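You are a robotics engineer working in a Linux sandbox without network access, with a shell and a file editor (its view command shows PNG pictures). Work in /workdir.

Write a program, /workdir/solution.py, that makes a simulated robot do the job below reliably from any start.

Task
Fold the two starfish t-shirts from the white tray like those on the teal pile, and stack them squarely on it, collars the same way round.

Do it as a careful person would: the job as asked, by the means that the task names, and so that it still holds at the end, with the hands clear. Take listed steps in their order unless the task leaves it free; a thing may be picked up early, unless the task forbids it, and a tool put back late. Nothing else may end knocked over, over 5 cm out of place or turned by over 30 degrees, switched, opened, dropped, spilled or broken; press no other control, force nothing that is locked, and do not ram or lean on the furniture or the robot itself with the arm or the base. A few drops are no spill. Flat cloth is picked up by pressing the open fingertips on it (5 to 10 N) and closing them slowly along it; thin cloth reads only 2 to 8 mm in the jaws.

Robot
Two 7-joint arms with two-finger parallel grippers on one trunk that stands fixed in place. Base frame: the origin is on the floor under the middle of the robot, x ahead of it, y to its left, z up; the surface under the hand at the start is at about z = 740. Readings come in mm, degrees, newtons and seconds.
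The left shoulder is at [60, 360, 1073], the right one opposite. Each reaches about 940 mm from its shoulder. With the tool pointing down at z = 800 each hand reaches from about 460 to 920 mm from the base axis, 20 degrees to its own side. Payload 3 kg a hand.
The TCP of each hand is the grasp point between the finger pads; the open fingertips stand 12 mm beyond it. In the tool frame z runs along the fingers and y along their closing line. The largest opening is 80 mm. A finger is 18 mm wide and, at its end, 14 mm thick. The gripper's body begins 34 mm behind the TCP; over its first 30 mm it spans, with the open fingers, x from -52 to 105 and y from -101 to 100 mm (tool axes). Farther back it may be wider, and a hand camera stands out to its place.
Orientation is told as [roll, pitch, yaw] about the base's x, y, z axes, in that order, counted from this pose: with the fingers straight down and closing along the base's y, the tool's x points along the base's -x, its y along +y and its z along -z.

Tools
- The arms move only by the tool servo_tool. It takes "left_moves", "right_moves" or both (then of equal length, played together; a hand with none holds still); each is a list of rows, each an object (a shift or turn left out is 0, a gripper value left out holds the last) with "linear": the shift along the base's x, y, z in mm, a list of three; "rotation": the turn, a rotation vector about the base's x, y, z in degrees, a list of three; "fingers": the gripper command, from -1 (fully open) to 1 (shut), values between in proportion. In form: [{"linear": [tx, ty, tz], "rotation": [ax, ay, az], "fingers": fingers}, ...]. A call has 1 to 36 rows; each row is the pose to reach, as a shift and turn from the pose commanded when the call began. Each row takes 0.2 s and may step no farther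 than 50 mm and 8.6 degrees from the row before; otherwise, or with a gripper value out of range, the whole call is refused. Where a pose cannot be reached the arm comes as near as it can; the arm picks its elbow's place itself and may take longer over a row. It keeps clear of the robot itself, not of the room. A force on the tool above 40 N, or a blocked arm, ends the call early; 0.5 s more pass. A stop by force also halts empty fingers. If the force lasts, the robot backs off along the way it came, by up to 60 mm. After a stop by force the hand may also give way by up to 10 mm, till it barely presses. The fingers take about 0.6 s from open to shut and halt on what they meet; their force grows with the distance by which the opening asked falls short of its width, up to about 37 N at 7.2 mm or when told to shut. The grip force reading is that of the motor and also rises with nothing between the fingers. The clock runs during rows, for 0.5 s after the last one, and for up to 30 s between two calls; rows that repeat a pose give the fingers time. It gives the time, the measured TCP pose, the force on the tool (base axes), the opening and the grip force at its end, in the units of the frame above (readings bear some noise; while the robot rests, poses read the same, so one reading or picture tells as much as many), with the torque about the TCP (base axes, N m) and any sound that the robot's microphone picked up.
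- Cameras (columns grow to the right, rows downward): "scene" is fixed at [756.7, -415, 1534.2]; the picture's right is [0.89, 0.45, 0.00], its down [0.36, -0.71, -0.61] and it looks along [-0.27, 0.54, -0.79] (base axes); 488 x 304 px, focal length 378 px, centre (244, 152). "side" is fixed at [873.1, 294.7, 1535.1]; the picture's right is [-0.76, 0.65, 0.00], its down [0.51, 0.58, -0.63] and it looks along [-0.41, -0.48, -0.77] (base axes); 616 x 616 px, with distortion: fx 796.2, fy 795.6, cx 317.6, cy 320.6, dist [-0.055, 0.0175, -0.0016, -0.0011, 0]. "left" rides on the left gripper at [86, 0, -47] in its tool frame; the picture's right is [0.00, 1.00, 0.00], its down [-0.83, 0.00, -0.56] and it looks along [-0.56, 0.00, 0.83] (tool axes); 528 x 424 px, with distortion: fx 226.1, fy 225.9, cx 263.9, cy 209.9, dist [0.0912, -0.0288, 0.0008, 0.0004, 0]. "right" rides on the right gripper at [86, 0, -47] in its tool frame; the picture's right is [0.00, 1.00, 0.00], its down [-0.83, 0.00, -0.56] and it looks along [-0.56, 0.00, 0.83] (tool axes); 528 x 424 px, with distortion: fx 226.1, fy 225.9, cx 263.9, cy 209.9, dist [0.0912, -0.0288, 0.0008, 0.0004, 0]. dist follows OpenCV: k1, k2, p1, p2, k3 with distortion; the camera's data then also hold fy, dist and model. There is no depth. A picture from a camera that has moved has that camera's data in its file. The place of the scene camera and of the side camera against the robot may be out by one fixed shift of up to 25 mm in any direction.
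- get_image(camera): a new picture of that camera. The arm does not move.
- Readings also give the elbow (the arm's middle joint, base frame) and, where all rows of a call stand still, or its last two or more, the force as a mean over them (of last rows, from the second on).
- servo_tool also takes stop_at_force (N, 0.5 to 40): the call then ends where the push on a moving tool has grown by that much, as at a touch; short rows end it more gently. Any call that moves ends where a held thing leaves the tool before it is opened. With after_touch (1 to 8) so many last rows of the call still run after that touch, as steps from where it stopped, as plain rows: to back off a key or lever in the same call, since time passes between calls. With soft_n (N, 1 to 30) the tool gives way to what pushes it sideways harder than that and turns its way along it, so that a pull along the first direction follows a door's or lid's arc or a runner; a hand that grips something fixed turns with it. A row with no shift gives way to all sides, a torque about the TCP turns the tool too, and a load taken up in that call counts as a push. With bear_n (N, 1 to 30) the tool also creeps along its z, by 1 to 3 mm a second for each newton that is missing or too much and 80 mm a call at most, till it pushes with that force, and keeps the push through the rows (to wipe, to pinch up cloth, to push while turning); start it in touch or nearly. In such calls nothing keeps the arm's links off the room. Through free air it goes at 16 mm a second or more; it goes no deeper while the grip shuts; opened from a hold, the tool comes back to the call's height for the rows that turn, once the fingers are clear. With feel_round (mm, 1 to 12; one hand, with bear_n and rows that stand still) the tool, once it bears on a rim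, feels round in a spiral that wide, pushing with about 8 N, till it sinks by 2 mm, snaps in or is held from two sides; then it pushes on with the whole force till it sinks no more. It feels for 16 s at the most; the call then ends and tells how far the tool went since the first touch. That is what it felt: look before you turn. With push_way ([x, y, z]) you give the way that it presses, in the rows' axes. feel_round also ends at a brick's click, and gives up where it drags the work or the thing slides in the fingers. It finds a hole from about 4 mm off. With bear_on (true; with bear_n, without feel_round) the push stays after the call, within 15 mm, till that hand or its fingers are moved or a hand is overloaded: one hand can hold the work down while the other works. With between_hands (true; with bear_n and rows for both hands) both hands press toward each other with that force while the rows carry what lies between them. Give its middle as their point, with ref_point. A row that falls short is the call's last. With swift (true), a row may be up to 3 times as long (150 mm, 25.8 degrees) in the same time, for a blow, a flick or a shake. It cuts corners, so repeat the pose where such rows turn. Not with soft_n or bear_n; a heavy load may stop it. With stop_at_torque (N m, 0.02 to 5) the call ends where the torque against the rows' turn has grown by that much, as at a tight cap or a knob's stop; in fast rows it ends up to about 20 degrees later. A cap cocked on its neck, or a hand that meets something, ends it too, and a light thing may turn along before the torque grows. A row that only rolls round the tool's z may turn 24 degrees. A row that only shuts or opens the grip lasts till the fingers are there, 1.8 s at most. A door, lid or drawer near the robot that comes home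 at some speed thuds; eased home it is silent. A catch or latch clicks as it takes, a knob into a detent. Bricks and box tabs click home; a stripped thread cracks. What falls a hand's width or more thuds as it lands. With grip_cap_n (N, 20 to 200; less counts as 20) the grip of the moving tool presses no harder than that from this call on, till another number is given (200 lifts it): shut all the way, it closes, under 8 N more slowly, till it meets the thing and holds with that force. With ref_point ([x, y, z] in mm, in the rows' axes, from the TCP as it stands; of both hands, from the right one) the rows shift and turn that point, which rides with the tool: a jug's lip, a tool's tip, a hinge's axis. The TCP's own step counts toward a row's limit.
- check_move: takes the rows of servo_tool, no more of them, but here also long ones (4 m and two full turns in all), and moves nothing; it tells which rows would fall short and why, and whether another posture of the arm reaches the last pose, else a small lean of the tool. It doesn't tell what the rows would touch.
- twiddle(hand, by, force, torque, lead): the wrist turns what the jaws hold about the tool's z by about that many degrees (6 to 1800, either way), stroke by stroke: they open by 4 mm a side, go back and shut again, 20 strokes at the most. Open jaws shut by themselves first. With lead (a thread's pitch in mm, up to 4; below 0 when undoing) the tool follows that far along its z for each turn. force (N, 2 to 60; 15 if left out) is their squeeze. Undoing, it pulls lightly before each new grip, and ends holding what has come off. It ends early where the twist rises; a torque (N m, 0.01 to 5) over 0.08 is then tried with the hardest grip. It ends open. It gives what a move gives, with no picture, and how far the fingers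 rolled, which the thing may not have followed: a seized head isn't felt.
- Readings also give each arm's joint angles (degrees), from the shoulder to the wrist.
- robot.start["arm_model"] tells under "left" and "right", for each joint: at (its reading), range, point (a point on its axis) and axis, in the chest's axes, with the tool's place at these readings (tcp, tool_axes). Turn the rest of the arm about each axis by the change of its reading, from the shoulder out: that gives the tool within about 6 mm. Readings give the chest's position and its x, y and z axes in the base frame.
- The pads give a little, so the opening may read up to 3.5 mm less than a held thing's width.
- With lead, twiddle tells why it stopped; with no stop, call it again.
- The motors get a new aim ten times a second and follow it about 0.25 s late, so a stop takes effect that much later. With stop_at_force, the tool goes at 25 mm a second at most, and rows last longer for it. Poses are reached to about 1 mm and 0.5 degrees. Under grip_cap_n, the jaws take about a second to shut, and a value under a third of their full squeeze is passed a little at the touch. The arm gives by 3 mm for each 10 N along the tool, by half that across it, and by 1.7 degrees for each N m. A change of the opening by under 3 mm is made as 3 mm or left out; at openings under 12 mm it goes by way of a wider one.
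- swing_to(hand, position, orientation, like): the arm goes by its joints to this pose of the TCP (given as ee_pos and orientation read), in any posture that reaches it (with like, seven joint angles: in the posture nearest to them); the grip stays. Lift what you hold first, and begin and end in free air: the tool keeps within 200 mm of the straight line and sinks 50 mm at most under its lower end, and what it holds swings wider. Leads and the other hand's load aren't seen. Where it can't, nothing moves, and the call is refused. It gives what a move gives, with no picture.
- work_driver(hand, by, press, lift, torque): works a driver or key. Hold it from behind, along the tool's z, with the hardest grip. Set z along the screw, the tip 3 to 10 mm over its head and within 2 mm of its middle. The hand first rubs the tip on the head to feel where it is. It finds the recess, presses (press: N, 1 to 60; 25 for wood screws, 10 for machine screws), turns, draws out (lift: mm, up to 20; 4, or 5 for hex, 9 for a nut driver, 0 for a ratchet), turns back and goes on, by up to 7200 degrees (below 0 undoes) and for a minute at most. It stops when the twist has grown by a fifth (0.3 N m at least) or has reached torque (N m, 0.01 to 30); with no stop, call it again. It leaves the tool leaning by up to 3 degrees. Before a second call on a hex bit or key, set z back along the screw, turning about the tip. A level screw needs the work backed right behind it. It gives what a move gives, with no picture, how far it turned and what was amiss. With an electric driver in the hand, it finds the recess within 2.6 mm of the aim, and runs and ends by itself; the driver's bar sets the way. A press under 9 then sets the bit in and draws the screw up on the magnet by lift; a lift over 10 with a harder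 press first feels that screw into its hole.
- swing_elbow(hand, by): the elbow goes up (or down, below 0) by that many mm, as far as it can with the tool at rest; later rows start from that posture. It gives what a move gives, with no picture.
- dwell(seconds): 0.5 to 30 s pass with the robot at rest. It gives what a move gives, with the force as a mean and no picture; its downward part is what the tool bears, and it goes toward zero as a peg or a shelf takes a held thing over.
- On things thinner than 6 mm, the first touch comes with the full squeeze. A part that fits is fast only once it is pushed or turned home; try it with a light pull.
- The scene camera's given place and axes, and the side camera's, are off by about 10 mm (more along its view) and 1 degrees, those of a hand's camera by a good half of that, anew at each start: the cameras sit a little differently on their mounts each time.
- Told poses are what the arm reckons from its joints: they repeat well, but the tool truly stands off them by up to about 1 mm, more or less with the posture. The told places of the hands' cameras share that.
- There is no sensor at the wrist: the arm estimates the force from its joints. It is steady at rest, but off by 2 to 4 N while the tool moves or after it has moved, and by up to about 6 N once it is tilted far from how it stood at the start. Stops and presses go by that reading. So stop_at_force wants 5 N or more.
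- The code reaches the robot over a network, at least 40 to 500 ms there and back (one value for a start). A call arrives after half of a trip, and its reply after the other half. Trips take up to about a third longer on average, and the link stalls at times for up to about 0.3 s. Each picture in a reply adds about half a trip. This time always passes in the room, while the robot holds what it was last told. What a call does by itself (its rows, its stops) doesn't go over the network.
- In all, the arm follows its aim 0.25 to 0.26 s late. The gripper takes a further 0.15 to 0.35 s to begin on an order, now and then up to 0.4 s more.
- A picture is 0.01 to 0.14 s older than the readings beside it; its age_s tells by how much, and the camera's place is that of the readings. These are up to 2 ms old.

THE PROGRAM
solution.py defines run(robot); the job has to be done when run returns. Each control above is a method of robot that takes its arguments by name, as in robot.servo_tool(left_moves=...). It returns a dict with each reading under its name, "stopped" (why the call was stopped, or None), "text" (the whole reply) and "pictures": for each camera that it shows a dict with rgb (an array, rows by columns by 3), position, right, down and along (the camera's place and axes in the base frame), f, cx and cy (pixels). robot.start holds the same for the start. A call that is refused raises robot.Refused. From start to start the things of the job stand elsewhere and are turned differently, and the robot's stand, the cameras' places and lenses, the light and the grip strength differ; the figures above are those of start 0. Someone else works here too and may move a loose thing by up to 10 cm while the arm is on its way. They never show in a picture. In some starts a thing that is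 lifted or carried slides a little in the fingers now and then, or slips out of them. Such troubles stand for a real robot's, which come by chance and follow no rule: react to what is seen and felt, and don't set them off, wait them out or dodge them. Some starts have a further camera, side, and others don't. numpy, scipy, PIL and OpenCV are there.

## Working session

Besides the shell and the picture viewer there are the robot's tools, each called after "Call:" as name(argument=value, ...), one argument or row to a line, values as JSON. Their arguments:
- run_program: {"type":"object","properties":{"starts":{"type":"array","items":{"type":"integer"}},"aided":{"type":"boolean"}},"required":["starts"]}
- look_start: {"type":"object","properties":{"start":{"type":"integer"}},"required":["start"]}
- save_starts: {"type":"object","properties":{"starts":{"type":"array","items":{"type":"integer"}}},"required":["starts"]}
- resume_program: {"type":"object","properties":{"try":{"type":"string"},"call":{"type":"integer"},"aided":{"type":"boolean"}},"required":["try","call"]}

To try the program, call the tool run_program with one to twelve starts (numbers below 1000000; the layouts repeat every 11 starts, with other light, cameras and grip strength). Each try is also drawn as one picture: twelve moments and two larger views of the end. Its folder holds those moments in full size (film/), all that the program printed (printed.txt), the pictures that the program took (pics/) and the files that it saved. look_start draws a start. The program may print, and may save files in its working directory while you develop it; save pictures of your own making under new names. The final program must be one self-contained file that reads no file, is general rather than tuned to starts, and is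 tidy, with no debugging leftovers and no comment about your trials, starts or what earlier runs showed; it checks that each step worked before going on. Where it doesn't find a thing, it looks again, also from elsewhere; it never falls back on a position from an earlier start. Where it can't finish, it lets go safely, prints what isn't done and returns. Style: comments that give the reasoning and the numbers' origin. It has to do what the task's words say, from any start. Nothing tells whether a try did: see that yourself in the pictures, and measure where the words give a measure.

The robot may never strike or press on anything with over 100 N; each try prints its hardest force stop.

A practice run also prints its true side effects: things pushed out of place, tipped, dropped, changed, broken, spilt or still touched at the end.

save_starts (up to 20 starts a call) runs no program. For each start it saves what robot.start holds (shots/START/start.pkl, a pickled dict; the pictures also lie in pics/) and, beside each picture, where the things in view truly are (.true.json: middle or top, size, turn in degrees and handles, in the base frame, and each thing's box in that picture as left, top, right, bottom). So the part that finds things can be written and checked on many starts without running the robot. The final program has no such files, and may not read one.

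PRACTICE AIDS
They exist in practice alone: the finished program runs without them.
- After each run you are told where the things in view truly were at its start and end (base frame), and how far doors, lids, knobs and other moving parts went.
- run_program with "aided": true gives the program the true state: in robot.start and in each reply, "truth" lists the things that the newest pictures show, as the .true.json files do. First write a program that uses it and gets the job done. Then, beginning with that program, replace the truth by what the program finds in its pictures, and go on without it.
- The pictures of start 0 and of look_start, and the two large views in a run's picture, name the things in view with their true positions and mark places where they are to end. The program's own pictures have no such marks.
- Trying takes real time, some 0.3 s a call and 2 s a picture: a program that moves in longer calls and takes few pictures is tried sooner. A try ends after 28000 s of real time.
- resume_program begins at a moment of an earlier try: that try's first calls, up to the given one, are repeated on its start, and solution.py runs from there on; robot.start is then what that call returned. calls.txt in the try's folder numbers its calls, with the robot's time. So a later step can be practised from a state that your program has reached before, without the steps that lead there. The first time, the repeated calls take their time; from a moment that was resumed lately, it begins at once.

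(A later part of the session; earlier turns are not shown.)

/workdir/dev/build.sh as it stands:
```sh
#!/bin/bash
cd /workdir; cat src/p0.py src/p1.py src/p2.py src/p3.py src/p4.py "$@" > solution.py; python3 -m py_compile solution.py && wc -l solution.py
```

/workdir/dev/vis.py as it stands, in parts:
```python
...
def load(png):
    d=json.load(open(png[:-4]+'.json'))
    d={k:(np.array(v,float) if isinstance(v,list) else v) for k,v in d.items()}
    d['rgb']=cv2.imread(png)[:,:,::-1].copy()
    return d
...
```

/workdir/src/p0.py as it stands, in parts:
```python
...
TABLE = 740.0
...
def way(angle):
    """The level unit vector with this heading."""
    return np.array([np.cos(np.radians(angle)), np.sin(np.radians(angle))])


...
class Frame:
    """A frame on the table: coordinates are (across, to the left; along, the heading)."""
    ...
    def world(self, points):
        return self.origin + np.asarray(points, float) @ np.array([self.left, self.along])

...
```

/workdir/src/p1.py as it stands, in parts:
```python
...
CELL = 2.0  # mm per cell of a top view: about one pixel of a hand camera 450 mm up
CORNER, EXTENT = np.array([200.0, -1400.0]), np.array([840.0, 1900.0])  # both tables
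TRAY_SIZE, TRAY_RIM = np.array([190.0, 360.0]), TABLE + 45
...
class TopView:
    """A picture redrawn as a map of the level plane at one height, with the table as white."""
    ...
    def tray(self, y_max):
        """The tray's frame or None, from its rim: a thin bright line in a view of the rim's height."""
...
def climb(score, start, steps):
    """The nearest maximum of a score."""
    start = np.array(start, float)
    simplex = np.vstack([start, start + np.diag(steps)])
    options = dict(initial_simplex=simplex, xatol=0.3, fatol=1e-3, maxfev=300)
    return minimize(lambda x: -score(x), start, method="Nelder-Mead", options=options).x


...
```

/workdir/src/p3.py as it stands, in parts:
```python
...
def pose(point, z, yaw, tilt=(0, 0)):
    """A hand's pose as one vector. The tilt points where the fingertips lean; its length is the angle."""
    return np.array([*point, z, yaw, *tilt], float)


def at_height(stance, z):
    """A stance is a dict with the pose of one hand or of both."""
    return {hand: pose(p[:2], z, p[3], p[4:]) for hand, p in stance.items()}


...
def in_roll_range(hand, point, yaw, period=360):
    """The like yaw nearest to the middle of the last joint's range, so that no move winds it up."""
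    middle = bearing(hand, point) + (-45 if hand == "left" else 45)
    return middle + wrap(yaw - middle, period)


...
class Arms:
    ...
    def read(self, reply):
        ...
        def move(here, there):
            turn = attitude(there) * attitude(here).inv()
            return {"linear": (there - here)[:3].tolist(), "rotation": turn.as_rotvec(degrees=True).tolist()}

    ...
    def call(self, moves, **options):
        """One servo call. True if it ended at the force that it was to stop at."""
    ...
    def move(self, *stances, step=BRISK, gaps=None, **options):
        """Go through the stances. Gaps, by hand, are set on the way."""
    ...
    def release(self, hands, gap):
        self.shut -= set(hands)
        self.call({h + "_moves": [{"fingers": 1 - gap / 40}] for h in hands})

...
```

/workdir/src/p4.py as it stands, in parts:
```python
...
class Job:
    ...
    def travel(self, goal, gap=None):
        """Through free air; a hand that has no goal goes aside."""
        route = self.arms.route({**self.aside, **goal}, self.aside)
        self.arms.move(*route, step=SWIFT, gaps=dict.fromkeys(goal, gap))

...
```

View /workdir/tmp/a.png

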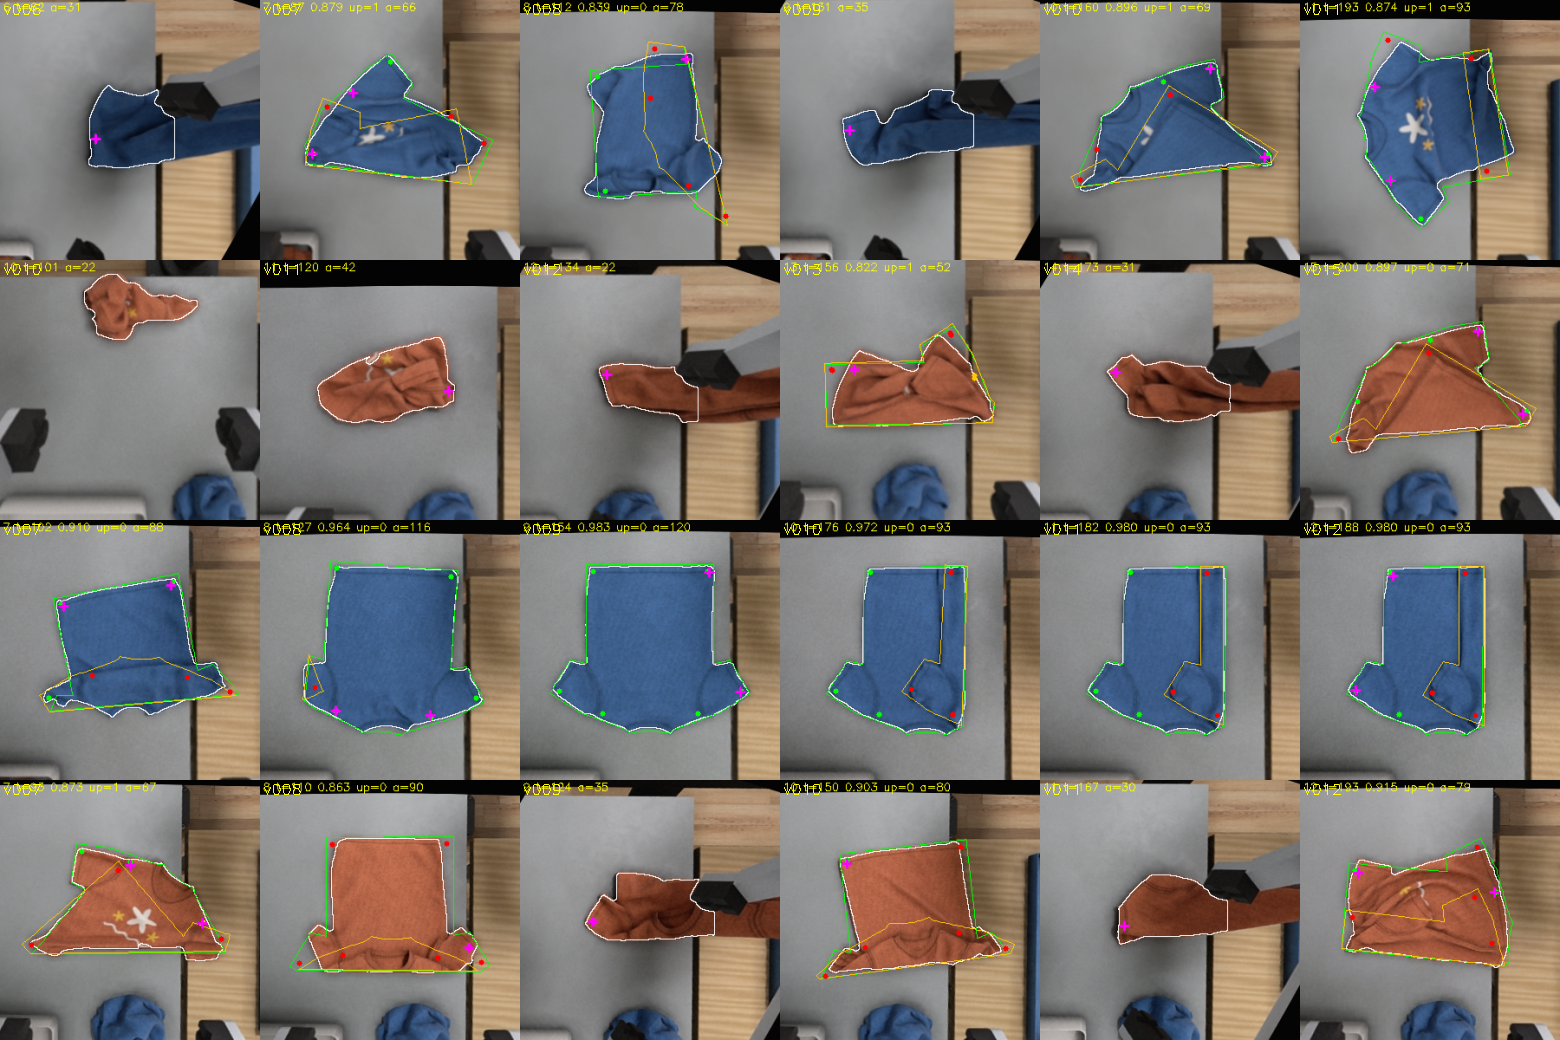

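```bash
cd /workdir; ls runs/018_start20 runs/018_start20/pics | head -60; python3 - <<'E'
import json,glob
for s in range(0,20):
    fs=glob.glob(f'shots/{s}/pics/*scene*.true.json')
    if not fs: continue
    d=json.load(open(fs[0]))
    d=d if isinstance(d,list) else d.get('things',d)
    print(s,[(o['name'][:14],o.get('size')) for o in d if 'shirt' in o['name']])
d=json.load(open(glob.glob('shots/0/pics/*scene*.true.json')[0]))
print(json.dumps(d)[:3000])
E
```

```text
runs/018_start20:
calls.txt
film
film.png
pics
printed.txt
solution.py
v001.png
v002.png
v003.png
v004.png
v005.png
v006.png
v007.png
v008.png
v009.png
v010.png
v011.png

runs/018_start20/pics:
000_left.json
000_left.png
000_right.json
000_right.png
000_scene.json
000_scene.png
000_side.json
000_side.png
002_right.json
002_right.png
004_right.json
004_right.png
007_right.json
007_right.png
009_right.json
009_right.png
011_right.json
011_right.png
021_right.json
021_right.png
024_right.json
024_right.png
026_right.json
026_right.png
028_right.json
028_right.png
031_right.json
031_right.png
041_right.json
041_right.png
050_right.json
050_right.png
064_right.json
064_right.png
078_right.json
078_right.png
092_right.json
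092_right.png
106_right.json
106_right.png
0 [('orange t-shirt', None), ('blue t-shirt', None), ('t-shirt tray', [190.0, 360.0, 45.0])]
1 [('orange t-shirt', None), ('blue t-shirt', None), ('t-shirt tray', [190.0, 360.0, 45.0])]
2 [('orange t-shirt', None), ('blue t-shirt', None), ('t-shirt tray', [190.0, 360.0, 45.0])]
3 [('orange t-shirt', None), ('blue t-shirt', None), ('t-shirt tray', [190.0, 360.0, 45.0])]
4 [('orange t-shirt', None), ('blue t-shirt', None), ('t-shirt tray', [190.0, 360.0, 45.0])]
5 [('orange t-shirt', None), ('blue t-shirt', None), ('t-shirt tray', [190.0, 360.0, 45.0])]
6 [('orange t-shirt', None), ('blue t-shirt', None), ('t-shirt tray', [190.0, 360.0, 45.0])]
7 [('orange t-shirt', None), ('blue t-shirt', None), ('t-shirt tray', [190.0, 360.0, 45.0])]
8 [('orange t-shirt', None), ('blue t-shirt', None), ('t-shirt tray', [190.0, 360.0, 45.0])]
9 [('orange t-shirt', None), ('blue t-shirt', None), ('t-shirt tray', [190.0, 360.0, 45.0])]
10 [('orange t-shirt', None), ('blue t-shirt', None), ('t-shirt tray', [190.0, 360.0, 45.0])]
11 [('orange t-shirt', None), ('blue t-shirt', None), ('t-shirt tray', [190.0, 360.0, 45.0])]
12 [('orange t-shirt', None), ('blue t-shirt', None), ('t-shirt tray', [190.0, 360.0, 45.0])]
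13 [('orange t-shirt', None), ('blue t-shirt', None), ('t-shirt tray', [190.0, 360.0, 45.0])]
14 [('orange t-shirt', None), ('blue t-shirt', None), ('t-shirt tray', [190.0, 360.0, 45.0])]
15 [('orange t-shirt', None), ('blue t-shirt', None), ('t-shirt tray', [190.0, 360.0, 45.0])]
16 [('orange t-shirt', None), ('blue t-shirt', None), ('t-shirt tray', [190.0, 360.0, 45.0])]
17 [('orange t-shirt', None), ('blue t-shirt', None), ('t-shirt tray', [190.0, 360.0, 45.0])]
18 [('orange t-shirt', None), ('blue t-shirt', None), ('t-shirt tray', [190.0, 360.0, 45.0])]
19 [('orange t-shirt', None), ('blue t-shirt', None), ('t-shirt tray', [190.0, 360.0, 45.0])]
{"time_s": 0.0, "things": [{"name": "orange t-shirt", "centre": [366.0, -182.0, 780.0], "corners": [[282.0, -212.0, 754.0], [411.0, -269.0, 748.0], [454.0, -145.0, 759.0], [311.0, -88.0, 763.0]], "top_z": 861.0, "own_corners": [[451.0, -178.0, 751.0], [374.0, -150.0, 746.0], [308.0, -102.0, 747.0], [383.0, -265.0, 751.0]], "lies_open": 0.19, "neck": [281.0, -203.0, 755.0], "box": [102, 203, 176, 279]}, {"name": "blue t-shirt", "centre": [805.0, -101.0, 770.0], "corners": [[732.0, -139.0, 772.0], [851.0, -181.0, 745.0], [879.0, -30.0, 744.0], [756.0, -38.0, 748.0]], "top_z": 840.0, "own_corners": [[844.0, -67.0, 742.0], [849.0, -128.0, 741.0], [840.0, -174.0, 741.0], [767.0, -81.0, 741.0]], "lies_open": 0.2, "neck": [834.0, -152.0, 768.0], "box": [295, 249, 382, 304]}, {"name": "t-shirt tray", "centre": [452.0, -193.0, 762.0], "size": [190.0, 360.0, 45.0], "yaw": -102.0, "tilt": 0, "foot_top_z": [740.0, 785.0], "box": [89, 187, 255, 304]}, {"name": "blue gift tray", "centre": [608.0, 340.0, 755.0], "size": [220.0, 440.0, 30.0], "yaw": -90.0, "tilt": 0, "foot_top_z": [740.0, 770.0], "box": [230, 63, 409, 174]}]}
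```

```bash
cd /workdir; cat runs/018_start20/pics/092_right.json | head -50; ls runs/018_start24/pics runs/018_start25/pics | grep png | tr '\n' ' '; python3 - <<'E'
import cv2,numpy as np,glob
fs=['runs/018_start20/pics/078_right.png','runs/018_start20/pics/092_right.png','runs/018_start22/pics/078_right.png', sorted(glob.glob('runs/018_start24/pics/*right.png'))[-4]]
import os
fs=[f for f in fs if os.path.exists(f)]
print(fs)
ims=[cv2.resize(cv2.imread(f)[60:300,130:400],None,fx=2.6,fy=2.6,interpolation=cv2.INTER_CUBIC) for f in fs]
while len(ims)<4: ims.append(ims[0]*0)
cv2.imwrite('tmp/a.png',np.vstack([np.hstack(ims[:2]),np.hstack(ims[2:])]))
E
```

```text
{"position": [512.4, -119.2, 1220.5], "right": [-0.0025, 1.0, 0.0013], "down": [0.9782, 0.0021, 0.2076], "along": [0.2076, 0.0018, -0.9782], "f": 226.1, "cx": 263.9, "cy": 209.9, "fy": 225.9, "dist": [0.0912, -0.0288, 0.0008, 0.0004, 0], "model": "radial", "age_s": 0.035}000_left.png 000_right.png 000_scene.png 000_side.png 002_right.png 004_right.png 007_right.png 009_right.png 012_right.png 022_right.png 025_right.png 028_right.png 030_right.png 032_right.png 043_right.png 051_right.png 065_right.png 079_right.png 093_right.png 104_right.png 111_right.png 118_right.png 000_left.png 000_right.png 000_scene.png 000_side.png 002_right.png 004_right.png 007_right.png 009_right.png 012_right.png 021_right.png 024_right.png 026_right.png 028_right.png 031_right.png 041_right.png 049_right.png 062_right.png 076_right.png 084_right.png 097_right.png 104_right.png 117_right.png ['runs/018_start20/pics/078_right.png', 'runs/018_start20/pics/092_right.png', 'runs/018_start24/pics/093_right.png']
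```

View /workdir/tmp/a.png

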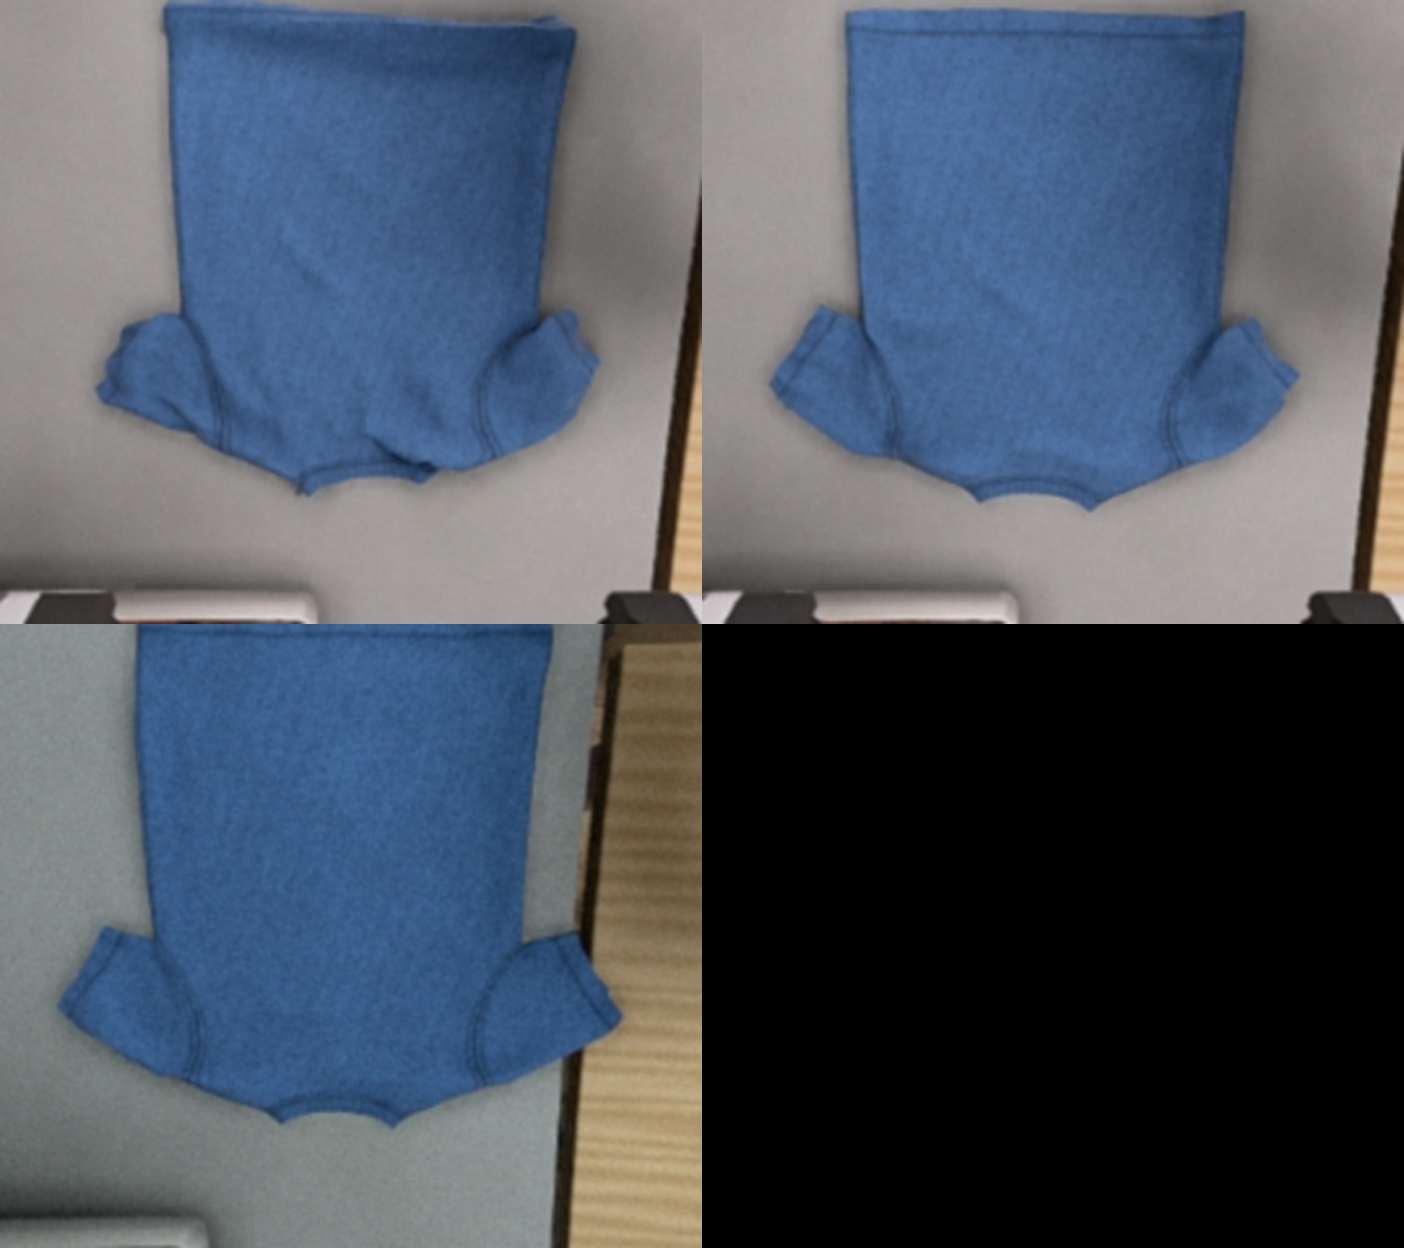

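```bash
cd /workdir; cat dev/vis.py; cat > tmp/t5.py <<'E'
import sys,glob,json; sys.path.insert(0,'/workdir'); sys.path.insert(0,'/workdir/dev')
exec(open('/workdir/src/p0.py').read()+open('/workdir/src/p1.py').read()+open('/workdir/src/p2.py').read())
def load(f):
    d=json.load(open(f[:-4]+'.json')); d['rgb']=cv2.imread(f)[...,::-1].copy()
    for k in ('position','right','down','along','dist'): d[k]=np.array(d[k],float)
    return d
for s in range(20,26):
    fs=sorted(glob.glob(f'/workdir/runs/018_start{s}/pics/0*_right.png'))[2:7]
    for f in fs:
        p=load(f); v=TopView(p,TRAY_RIM); t=v.tray(400)
        if not t: continue
        light=np.log(v.rgb.min(-1))
        ridge=np.clip(cv2.GaussianBlur(light,(0,0),.8)-cv2.GaussianBlur(light,(0,0),3),0,.1)
        sm=cv2.GaussianBlur(ridge,(0,0),1)
        def sc(x):
            c=np.array([(1,1),(-1,1),(-1,-1),(1,-1),(1,1)])*np.array(x[3:5])/2
            rim=np.array([np.linspace(a,b,60)[5:-5] for a,b in zip(c,c[1:])])
            cells=(Frame(x[:2],x[2]).world(rim)-CORNER)/CELL
            return ndimage.map_coordinates(sm,np.moveaxis(cells,-1,0),order=1).mean(-1).sum()
        b=climb(sc,(*t.origin,t.angle,186,356),(2,2,1,4,4))
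        print(s,f[-13:],b.round(1),p['f'],p['position'])
E
python3 tmp/t5.py
```

```text
import json, cv2, numpy as np
def load(png):
    d=json.load(open(png[:-4]+'.json'))
    d={k:(np.array(v,float) if isinstance(v,list) else v) for k,v in d.items()}
    d['rgb']=cv2.imread(png)[:,:,::-1].copy()
    return d
def project(pic, P):
    Q=np.asarray(P,float)-pic['position']
    x,y,z=Q@pic['right'],Q@pic['down'],Q@pic['along']
    zz=np.maximum(z,1e-3); x=x/zz; y=y/zz
    k1,k2,p1,p2,k3=pic.get('dist',np.zeros(5))
    r2=np.minimum(x*x+y*y,2.6); g=1+k1*r2+k2*r2*r2+k3*r2**3
    xd=x*g+2*p1*x*y+p2*(r2+2*x*x); yd=y*g+p1*(r2+2*y*y)+2*p2*x*y
    u=pic['f']*xd+pic['cx']; v=pic.get('fy',pic['f'])*yd+pic['cy']
    u=np.where(z>1,u,-1e4)
    return np.stack([u,v],-1)
def ortho(pic,z=740,x0=150,x1=1050,y0=-1250,y1=500,res=2.0):
    xs=np.arange(x0,x1,res); ys=np.arange(y0,y1,res)
    X,Y=np.meshgrid(xs,ys,indexing='ij')
    uv=project(pic,np.stack([X,Y,np.full_like(X,z)],-1)).astype(np.float32)
    return cv2.remap(pic['rgb'],uv[...,0],uv[...,1],cv2.INTER_CUBIC)
def grid(im,x0,y0,res,step=100):
    im=im.copy()
    for x in range(int(np.ceil(x0/step))*step,int(x0+im.shape[0]*res),step):
        r=int((x-x0)/res); im[r,::4]=(255,255,0); cv2.putText(im,str(x),(0,r),0,0.35,(255,255,0),1)
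    for y in range(int(np.ceil(y0/step))*step,int(y0+im.shape[1]*res),step):
        c=int((y-y0)/res); im[::4,c]=(255,255,0); cv2.putText(im,str(y),(c,10),0,0.35,(255,255,0),1)
    return im
20 004_right.png [ 4.601e+02  2.000e-01 -6.500e+00  1.840e+02  3.536e+02] 226.1 [ 511.8 -118.6 1220.1]
20 007_right.png [456.    3.7  -6.3 183.7 351.8] 226.1 [ 460.8    1.9 1220.9]
20 009_right.png [459.9   1.6  -6.3 183.1 352.7] 226.1 [4.6130e+02 5.0000e-01 1.2196e+03]
20 011_right.png [ 4.608e+02 -1.000e-01 -6.400e+00  1.843e+02  3.533e+02] 226.1 [ 511.1 -119.9 1221.7]
20 021_right.png [ 885.5 -325.6   89.3  187.9  353.2] 226.1 [ 699.  -334.  1193.7]
21 004_right.png [ 453.4 -185.9    4.3  183.7  354.2] 226.1 [ 509.  -168.8 1220.2]
21 007_right.png [ 453.  -190.5    4.3  183.8  353. ] 226.1 [ 451.9 -183.7 1220.1]
21 009_right.png [ 453.1 -186.3    4.2  183.6  352.7] 226.1 [ 452.1 -186.1 1220.2]
21 011_right.png [5.463e+02 8.600e+01 1.000e-01 1.759e+02 3.603e+02] 226.1 [ 508.8 -170.6 1220.3]
21 021_right.png [ 881.  -471.9  -90.1  186.1  352.1] 226.1 [ 690.5 -447.4 1196.1]
22 004_right.png [ 5.450e+02  1.279e+02 -5.000e-01  1.777e+02  3.570e+02] 226.1 [ 510.  -199.  1220.8]
22 007_right.png [ 453.  -189.6  -11.7  184.2  355.1] 226.1 [ 448.5 -188.4 1220.2]
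22 009_right.png [ 448.2 -191.5  -11.7  184.2  355.5] 226.1 [ 449.6 -191.  1220.7]
22 012_right.png [545.2 128.5  -0.6 177.4 357.1] 226.1 [ 511.6 -199.5 1220.4]
22 022_right.png [ 881.5 -425.1   89.5  186.9  354. ] 226.1 [ 696.3 -408.8 1194.3]
23 004_right.png [ 471.  -185.3  -12.3  184.4  354.9] 226.1 [ 511.  -165.2 1220.7]
23 007_right.png [ 492.  -196.3  -12.4  184.3  353.6] 226.1 [ 472.8 -187.2 1219.9]
23 009_right.png [ 470.5 -186.   -12.3  184.1  354.1] 226.1 [ 472.3 -186.3 1220.4]
23 012_right.png [ 470.8 -185.2  -12.3  184.3  355.2] 226.1 [ 510.6 -167.5 1219.9]
23 022_right.png [ 870.5 -469.1   89.9  184.7  350.2] 226.1 [ 693.2 -446.3 1195.1]
24 004_right.png [ 472.9 -298.7   13.4  187.3  360.5] 226.1 [ 510.6 -228.7 1220.9]
24 007_right.png [ 473.4 -301.4   13.1  187.4  359.8] 226.1 [ 473.3 -297.  1220.4]
24 009_right.png [ 473.  -299.1   13.2  187.4  360. ] 226.1 [ 474.6 -296.4 1220.9]
24 012_right.png [ 473.  -300.4   13.   187.3  360.3] 226.1 [ 510.2 -229.9 1219.4]
24 022_right.png [ 883.4 -530.8  -90.3  189.8  358.5] 226.1 [ 685.8 -492.6 1197.4]
25 004_right.png [521.5  20.5  -0.9 193.5 355.3] 226.1 [ 512.1 -222.5 1220.9]
25 007_right.png [592.5  12.5  -0.8 193.4 359.5] 226.1 [ 466.6 -244.2 1220.5]
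25 009_right.png [ 480.7 -248.1  -10.9  179.7  369.8] 226.1 [ 466.2 -245.8 1220.7]
25 012_right.png [ 470.3 -244.2  -10.9  180.4  347.3] 226.1 [ 511.2 -220.9 1220.2]
25 021_right.png [ 881.7 -534.7  -91.2  180.9  364.1] 226.1 [ 687.5 -487.7 1195.3]
```

```bash
cd /workdir; grep -h "_pi/pinch\|draw_out  *n= 1" runs/018*/printed.txt | grep -E "n= (5|7|1) " | awk '{print}' | sed -E 's/ +/ /g' | cut -c1-150 | head -70; sed -n 1,60p dev/lib1.py | grep -n "def pinch" ; grep -n "def pinch" -A22 dev/lib1.py dev/lib2.py | head -70; sed -n 36,42p runs/018_start20/calls.txt | cut -c1-300
```

```text
 29 shake_out/draw_out n= 1 t= 41.7 dt=5.7 real=73 |r [762, 51, 824] F=[-1, 0, 1] g=4.0
 37 _pi/pinch n= 7 t= 65.0 dt=6.8 real=153 |l [513, -152, 756] F=[0, -1, 7] g=3.2
 43 _pi/pinch n= 7 t= 79.6 dt=3.4 real=93 |r [490, -184, 758] F=[0, 1, 7] g=5.0
 54 _pi/pinch n= 5 t=103.5 dt=2.2 real=13 |l [392, 19, 755] F=[1, 0, 7] g=3.2 |r [418, -229, 754] F=[-2, 2, 11] g=3.2
 65 _pi/pinch n= 5 t=129.1 dt=6.4 real=46 |l [652, -4, 755] F=[0, -2, 7] g=4.0 |r [649, -226, 754] F=[0, 1, 7] g=2.2
 76 _pi/pinch n= 5 t=154.7 dt=6.5 real=127 |l [666, -18, 754] F=[-2, 1, 7] g=4.0 |r [662, -229, 754] F=[-1, 2, 7] g=2.2
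 86 _pi/pinch n= 7 t=179.1 dt=6.9 real=115 |l [354, -2, 754] F=[0, 0, 8] g=3.2
 92 _pi/pinch n= 7 t=196.4 dt=6.8 real=134 |r [539, -213, 756] F=[-1, 1, 7] g=2.9
 29 shake_out/draw_out n= 1 t= 36.3 dt=1.2 real=9 |r [778, -134, 825] F=[0, 1, -2] g=2.1
 37 _pi/pinch n= 7 t= 54.9 dt=3.6 real=43 |l [539, -215, 760] F=[-1, 1, 7] g=4.7
 43 _pi/pinch n= 7 t= 71.7 dt=6.8 real=127 |r [551, -151, 755] F=[-1, 0, 7] g=3.2
 54 _pi/pinch n= 5 t= 97.6 dt=6.4 real=121 |l [470, -217, 756] F=[0, 2, 8] g=3.3 |r [609, -310, 758] F=[1, -1, 7] g=3.9
 64 _pi/pinch n= 7 t=123.8 dt=6.8 real=43 |l [354, -73, 755] F=[0, 2, 7] g=3.2
 70 _pi/pinch n= 7 t=141.5 dt=6.8 real=36 |r [537, -258, 754] F=[1, 1, 5] g=3.5
 81 _pi/pinch n= 5 t=172.4 dt=6.4 real=145 |l [601, 91, 756] F=[1, 0, 8] g=3.5 |r [395, -34, 755] F=[3, 1, 7] g=2.6
 29 shake_out/draw_out n= 1 t= 45.9 dt=1.4 real=20 |r [786, -96, 826] F=[0, 0, -1] g=2.3
 37 _pi/pinch n= 7 t= 70.7 dt=7.1 real=176 |l [550, -239, 756] F=[-1, 2, 7] g=3.8
 43 _pi/pinch n= 7 t= 89.3 dt=7.1 real=137 |r [485, -278, 755] F=[0, 0, 7] g=2.3
 54 _pi/pinch n= 5 t=119.9 dt=6.6 real=40 |l [516, 38, 755] F=[-1, 1, 7] g=4.2 |r [408, -154, 754] F=[0, 1, 6] g=3.0
 65 _pi/pinch n= 5 t=146.3 dt=6.6 real=50 |l [658, -91, 755] F=[0, 0, 7] g=4.2 |r [661, -309, 755] F=[1, 0, 7] g=3.4
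 75 _pi/pinch n= 7 t=169.0 dt=2.6 real=41 |l [584, -17, 758] F=[2, 0, 6] g=3.4
 81 _pi/pinch n= 7 t=189.7 dt=7.1 real=146 |r [486, -256, 755] F=[0, 0, 7] g=3.4
 29 shake_out/draw_out n= 1 t= 42.1 dt=1.2 real=16 |r [862, -360, 825] F=[-1, 1, 1] g=2.2
 37 _pi/pinch n= 7 t= 65.2 dt=6.7 real=62 |l [443, -167, 755] F=[0, 1, 6] g=3.4
 43 _pi/pinch n= 7 t= 83.8 dt=6.8 real=108 |r [571, -262, 756] F=[-2, 3, 5] g=3.7
 59 shake_out/draw_out n= 1 t=105.3 dt=1.4 real=31 |r [314, -356, 825] F=[-1, -1, 1] g=0.0
 60 shake_out/draw_out n= 1 t=106.5 dt=1.2 real=17 |r [314, -356, 825] F=[-1, -1, 1] g=40.0
 61 shake_out/draw_out n= 1 t=107.3 dt=0.8 real=6 |r [314, -356, 802] F=[-2, 2, 2] g=40.0
 62 shake_out/draw_out n= 1 t=108.7 dt=1.4 real=9 |r [314, -356, 802] F=[-2, 2, 1] g=2.4
 70 _pi/pinch n= 7 t=126.2 dt=2.8 real=20 |l [502, -120, 760] F=[0, -3, 8] g=5.0
 76 _pi/pinch n= 7 t=140.6 dt=3.2 real=25 |r [464, -179, 757] F=[-1, 1, 6] g=4.4
 86 _pi/pinch n= 7 t=166.8 dt=6.8 real=105 |l [518, -262, 756] F=[1, 0, 6] g=3.0
 92 _pi/pinch n= 7 t=183.5 dt=6.8 real=109 |r [462, -233, 755] F=[-2, 2, 7] g=2.8
 29 shake_out/draw_out n= 1 t= 45.7 dt=1.4 real=16 |r [802, -178, 825] F=[-1, 0, 1] g=3.4
 37 _pi/pinch n= 7 t= 68.7 dt=3.8 real=36 |l [522, -269, 754] F=[1, -2, 7] g=2.2
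 43 _pi/pinch n= 7 t= 85.0 dt=3.5 real=67 |r [495, -279, 760] F=[-1, 1, 7] g=4.2
 54 _pi/pinch n= 5 t=111.7 dt=3.0 real=21 |l [384, -97, 754] F=[0, -1, 7] g=3.1 |r [432, -344, 755] F=[0, 1, 6] g=4.2
 65 _pi/pinch n= 5 t=139.2 dt=6.6 real=75 |l [668, -130, 755] F=[0, 0, 7] g=3.9 |r [658, -347, 755] F=[0, 2, 7] g=3.9
 76 _pi/pinch n= 5 t=167.5 dt=6.7 real=98 |l [341, -103, 756] F=[-1, -3, 7] g=2.5 |r [615, -29, 755] F=[-2, 0, 7] g=4.5
 97 _pi/pinch n= 5 t=200.3 dt=6.7 real=119 |l [343, -358, 756] F=[1, 0, 7] g=6.2 |r [606, -443, 755] F=[-1, 2, 8] g=2.8
 29 shake_out/draw_out n= 1 t= 43.5 dt=5.5 real=64 |r [866, -434, 824] F=[-1, 0, -1] g=2.7
 37 _pi/pinch n= 7 t= 61.1 dt=2.4 real=58 |l [558, -241, 756] F=[-1, 0, 7] g=2.0
 43 _pi/pinch n= 7 t= 78.2 dt=6.8 real=105 |r [495, -308, 755] F=[-2, -1, 8] g=3.1
 54 _pi/pinch n= 5 t= 98.3 dt=2.0 real=43 |l [568, -13, 755] F=[-2, -1, 8] g=3.1 |r [435, -178, 755] F=[0, 1, 6] g=2.4
 64 _pi/pinch n= 7 t=116.1 dt=2.4 real=17 |l [606, -53, 754] F=[-2, 2, 7] g=2.0
 70 _pi/pinch n= 7 t=133.2 dt=6.8 real=44 |r [535, -302, 755] F=[-2, 1, 6] g=2.7
 80 _pi/pinch n= 7 t=160.3 dt=6.7 real=108 |l [412, -297, 755] F=[-1, 2, 7] g=2.4
 86 _pi/pinch n= 7 t=176.5 dt=6.7 real=159 |r [573, -260, 759] F=[-2, -1, 7] g=2.4
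 97 _pi/pinch n= 5 t=203.4 dt=6.4 real=156 |l [487, -57, 754] F=[0, 1, 7] g=2.7 |r [442, -370, 755] F=[-1, -1, 7] g=3.7
dev/lib2.py:1:def pinch(A, goals, gap=30, rise=8, hover=830, n=4):
dev/lib2.py-2-    A.play([{h: dict(p=at(g[0], hover), R=g[1], gap=gap) for h, g in goals.items()},
dev/lib2.py-3-            {h: dict(p=at(g[0], TABLE+TIP+rise)) for h, g in goals.items()}], tag='down')
dev/lib2.py-4-    A.play([{'n': n, **{h: {} for h in goals}}, {h: dict(gap=0) for h in goals}], bear_n=7, tag='close')
dev/lib2.py-5-
dev/lib2.py-6-def look(A, c, h=480):
dev/lib2.py-7-    A.play([{'left': dict(p=[420, 130, 950], yaw=-45, gap=30), 'right': dict(**look_pose('right', c, h), gap=80)}], tag='look', turn=8.5, step=49)
dev/lib2.py-8-    return A.pic('right')
dev/lib2.py-9-
dev/lib2.py-10-def arc(A, goals, ends, z_end, height=0.75, n=8):
dev/lib2.py-11-    legs = []
dev/lib2.py-12-    for k in range(1, n+1):
dev/lib2.py-13-        a = np.pi*k/n; leg = {}
dev/lib2.py-14-        for h, (p, R) in goals.items():
dev/lib2.py-15-            r = np.linalg.norm(ends[h] - p)/2; t = (1 - np.cos(a))/2
dev/lib2.py-16-            q = at(p + t*(ends[h] - p), 756 + t*(z_end - 756) + height*r*np.sin(a))
dev/lib2.py-17-            leg[h] = dict(p=q, R=lean(h, q, R, 708))
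dev/lib2.py-18-        legs.append(leg)
dev/lib2.py-19-    A.play(legs, tag='arc', step=49)
dev/lib2.py-20-
dev/lib2.py-21-def let_go(A, hands, gap=30, up=80):
dev/lib2.py-22-    A.play([{h: dict(gap=gap) for h in hands}, {h: dict(p=A.p[h]+[0, 0, up]) for h in hands}], tag='let go')
dev/lib2.py-23-Y = lambda a: rot_of([0, 0, a])
36 58.2 s servo_tool
37 65.0 s servo_tool
38 71.2 s servo_tool
39 72.4 s servo_tool
40 72.5 s get_image
41 75.1 s servo_tool
42 76.2 s servo_tool
```

```bash
cd /workdir; ls runs/018_start20/film; cat > dev/w2.py <<'E'
import os as _os
LIMIT = 100
def _do(self):
    arms = self.arms; s = int(_os.getcwd().split('start')[-1]); v = s % 4
    o = next(o for o in self.robot.start['truth'] if o['name'].startswith('blue t'))
    c = np.array(o['centre'][:2])
    for k in range(3):
        spot = c + 62*way(200 + 45*k)
        above = {'right': pose(spot, TABLE + 150, in_roll_range('right', spot, 200 + 45*k + 90, 180))}
        self.travel(above, gap=30)
        arms.move(at_height(above, TABLE + 26))
        tiny = {'linear': [0.3, 0, 0], 'fingers': 1}
        if v == 0:
            arms.call({'right_moves': [{}]*6 + [{'fingers': 1}]}, bear_n=7)
        elif v == 1:
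            arms.call({'right_moves': [{}]*6 + [tiny]*6}, bear_n=7)
        elif v == 2:
            arms.call({'right_moves': [{}]*6}, bear_n=7)
            arms.call({'right_moves': [tiny]*6})
        else:
            arms.call({'right_moves': [{}]*6}, bear_n=7)
            arms.call({'right_moves': [tiny]*6 + [{'linear': [0, 0, 12]}]})
        arms.move(at_height(above, TABLE + 45))
        arms.release(['right'], 30)
        arms.move(above)
Job.do = _do
E
dev/build.sh dev/trace.py dev/w2.py
```

```text
00_0s.png
01_12s.png
02_32s.png
03_50s.png
04_71s.png
05_85s.png
06_101s.png
07_114s.png
08_139s.png
09_155s.png
10_189s.png
11_201s.png
1158 solution.py
```

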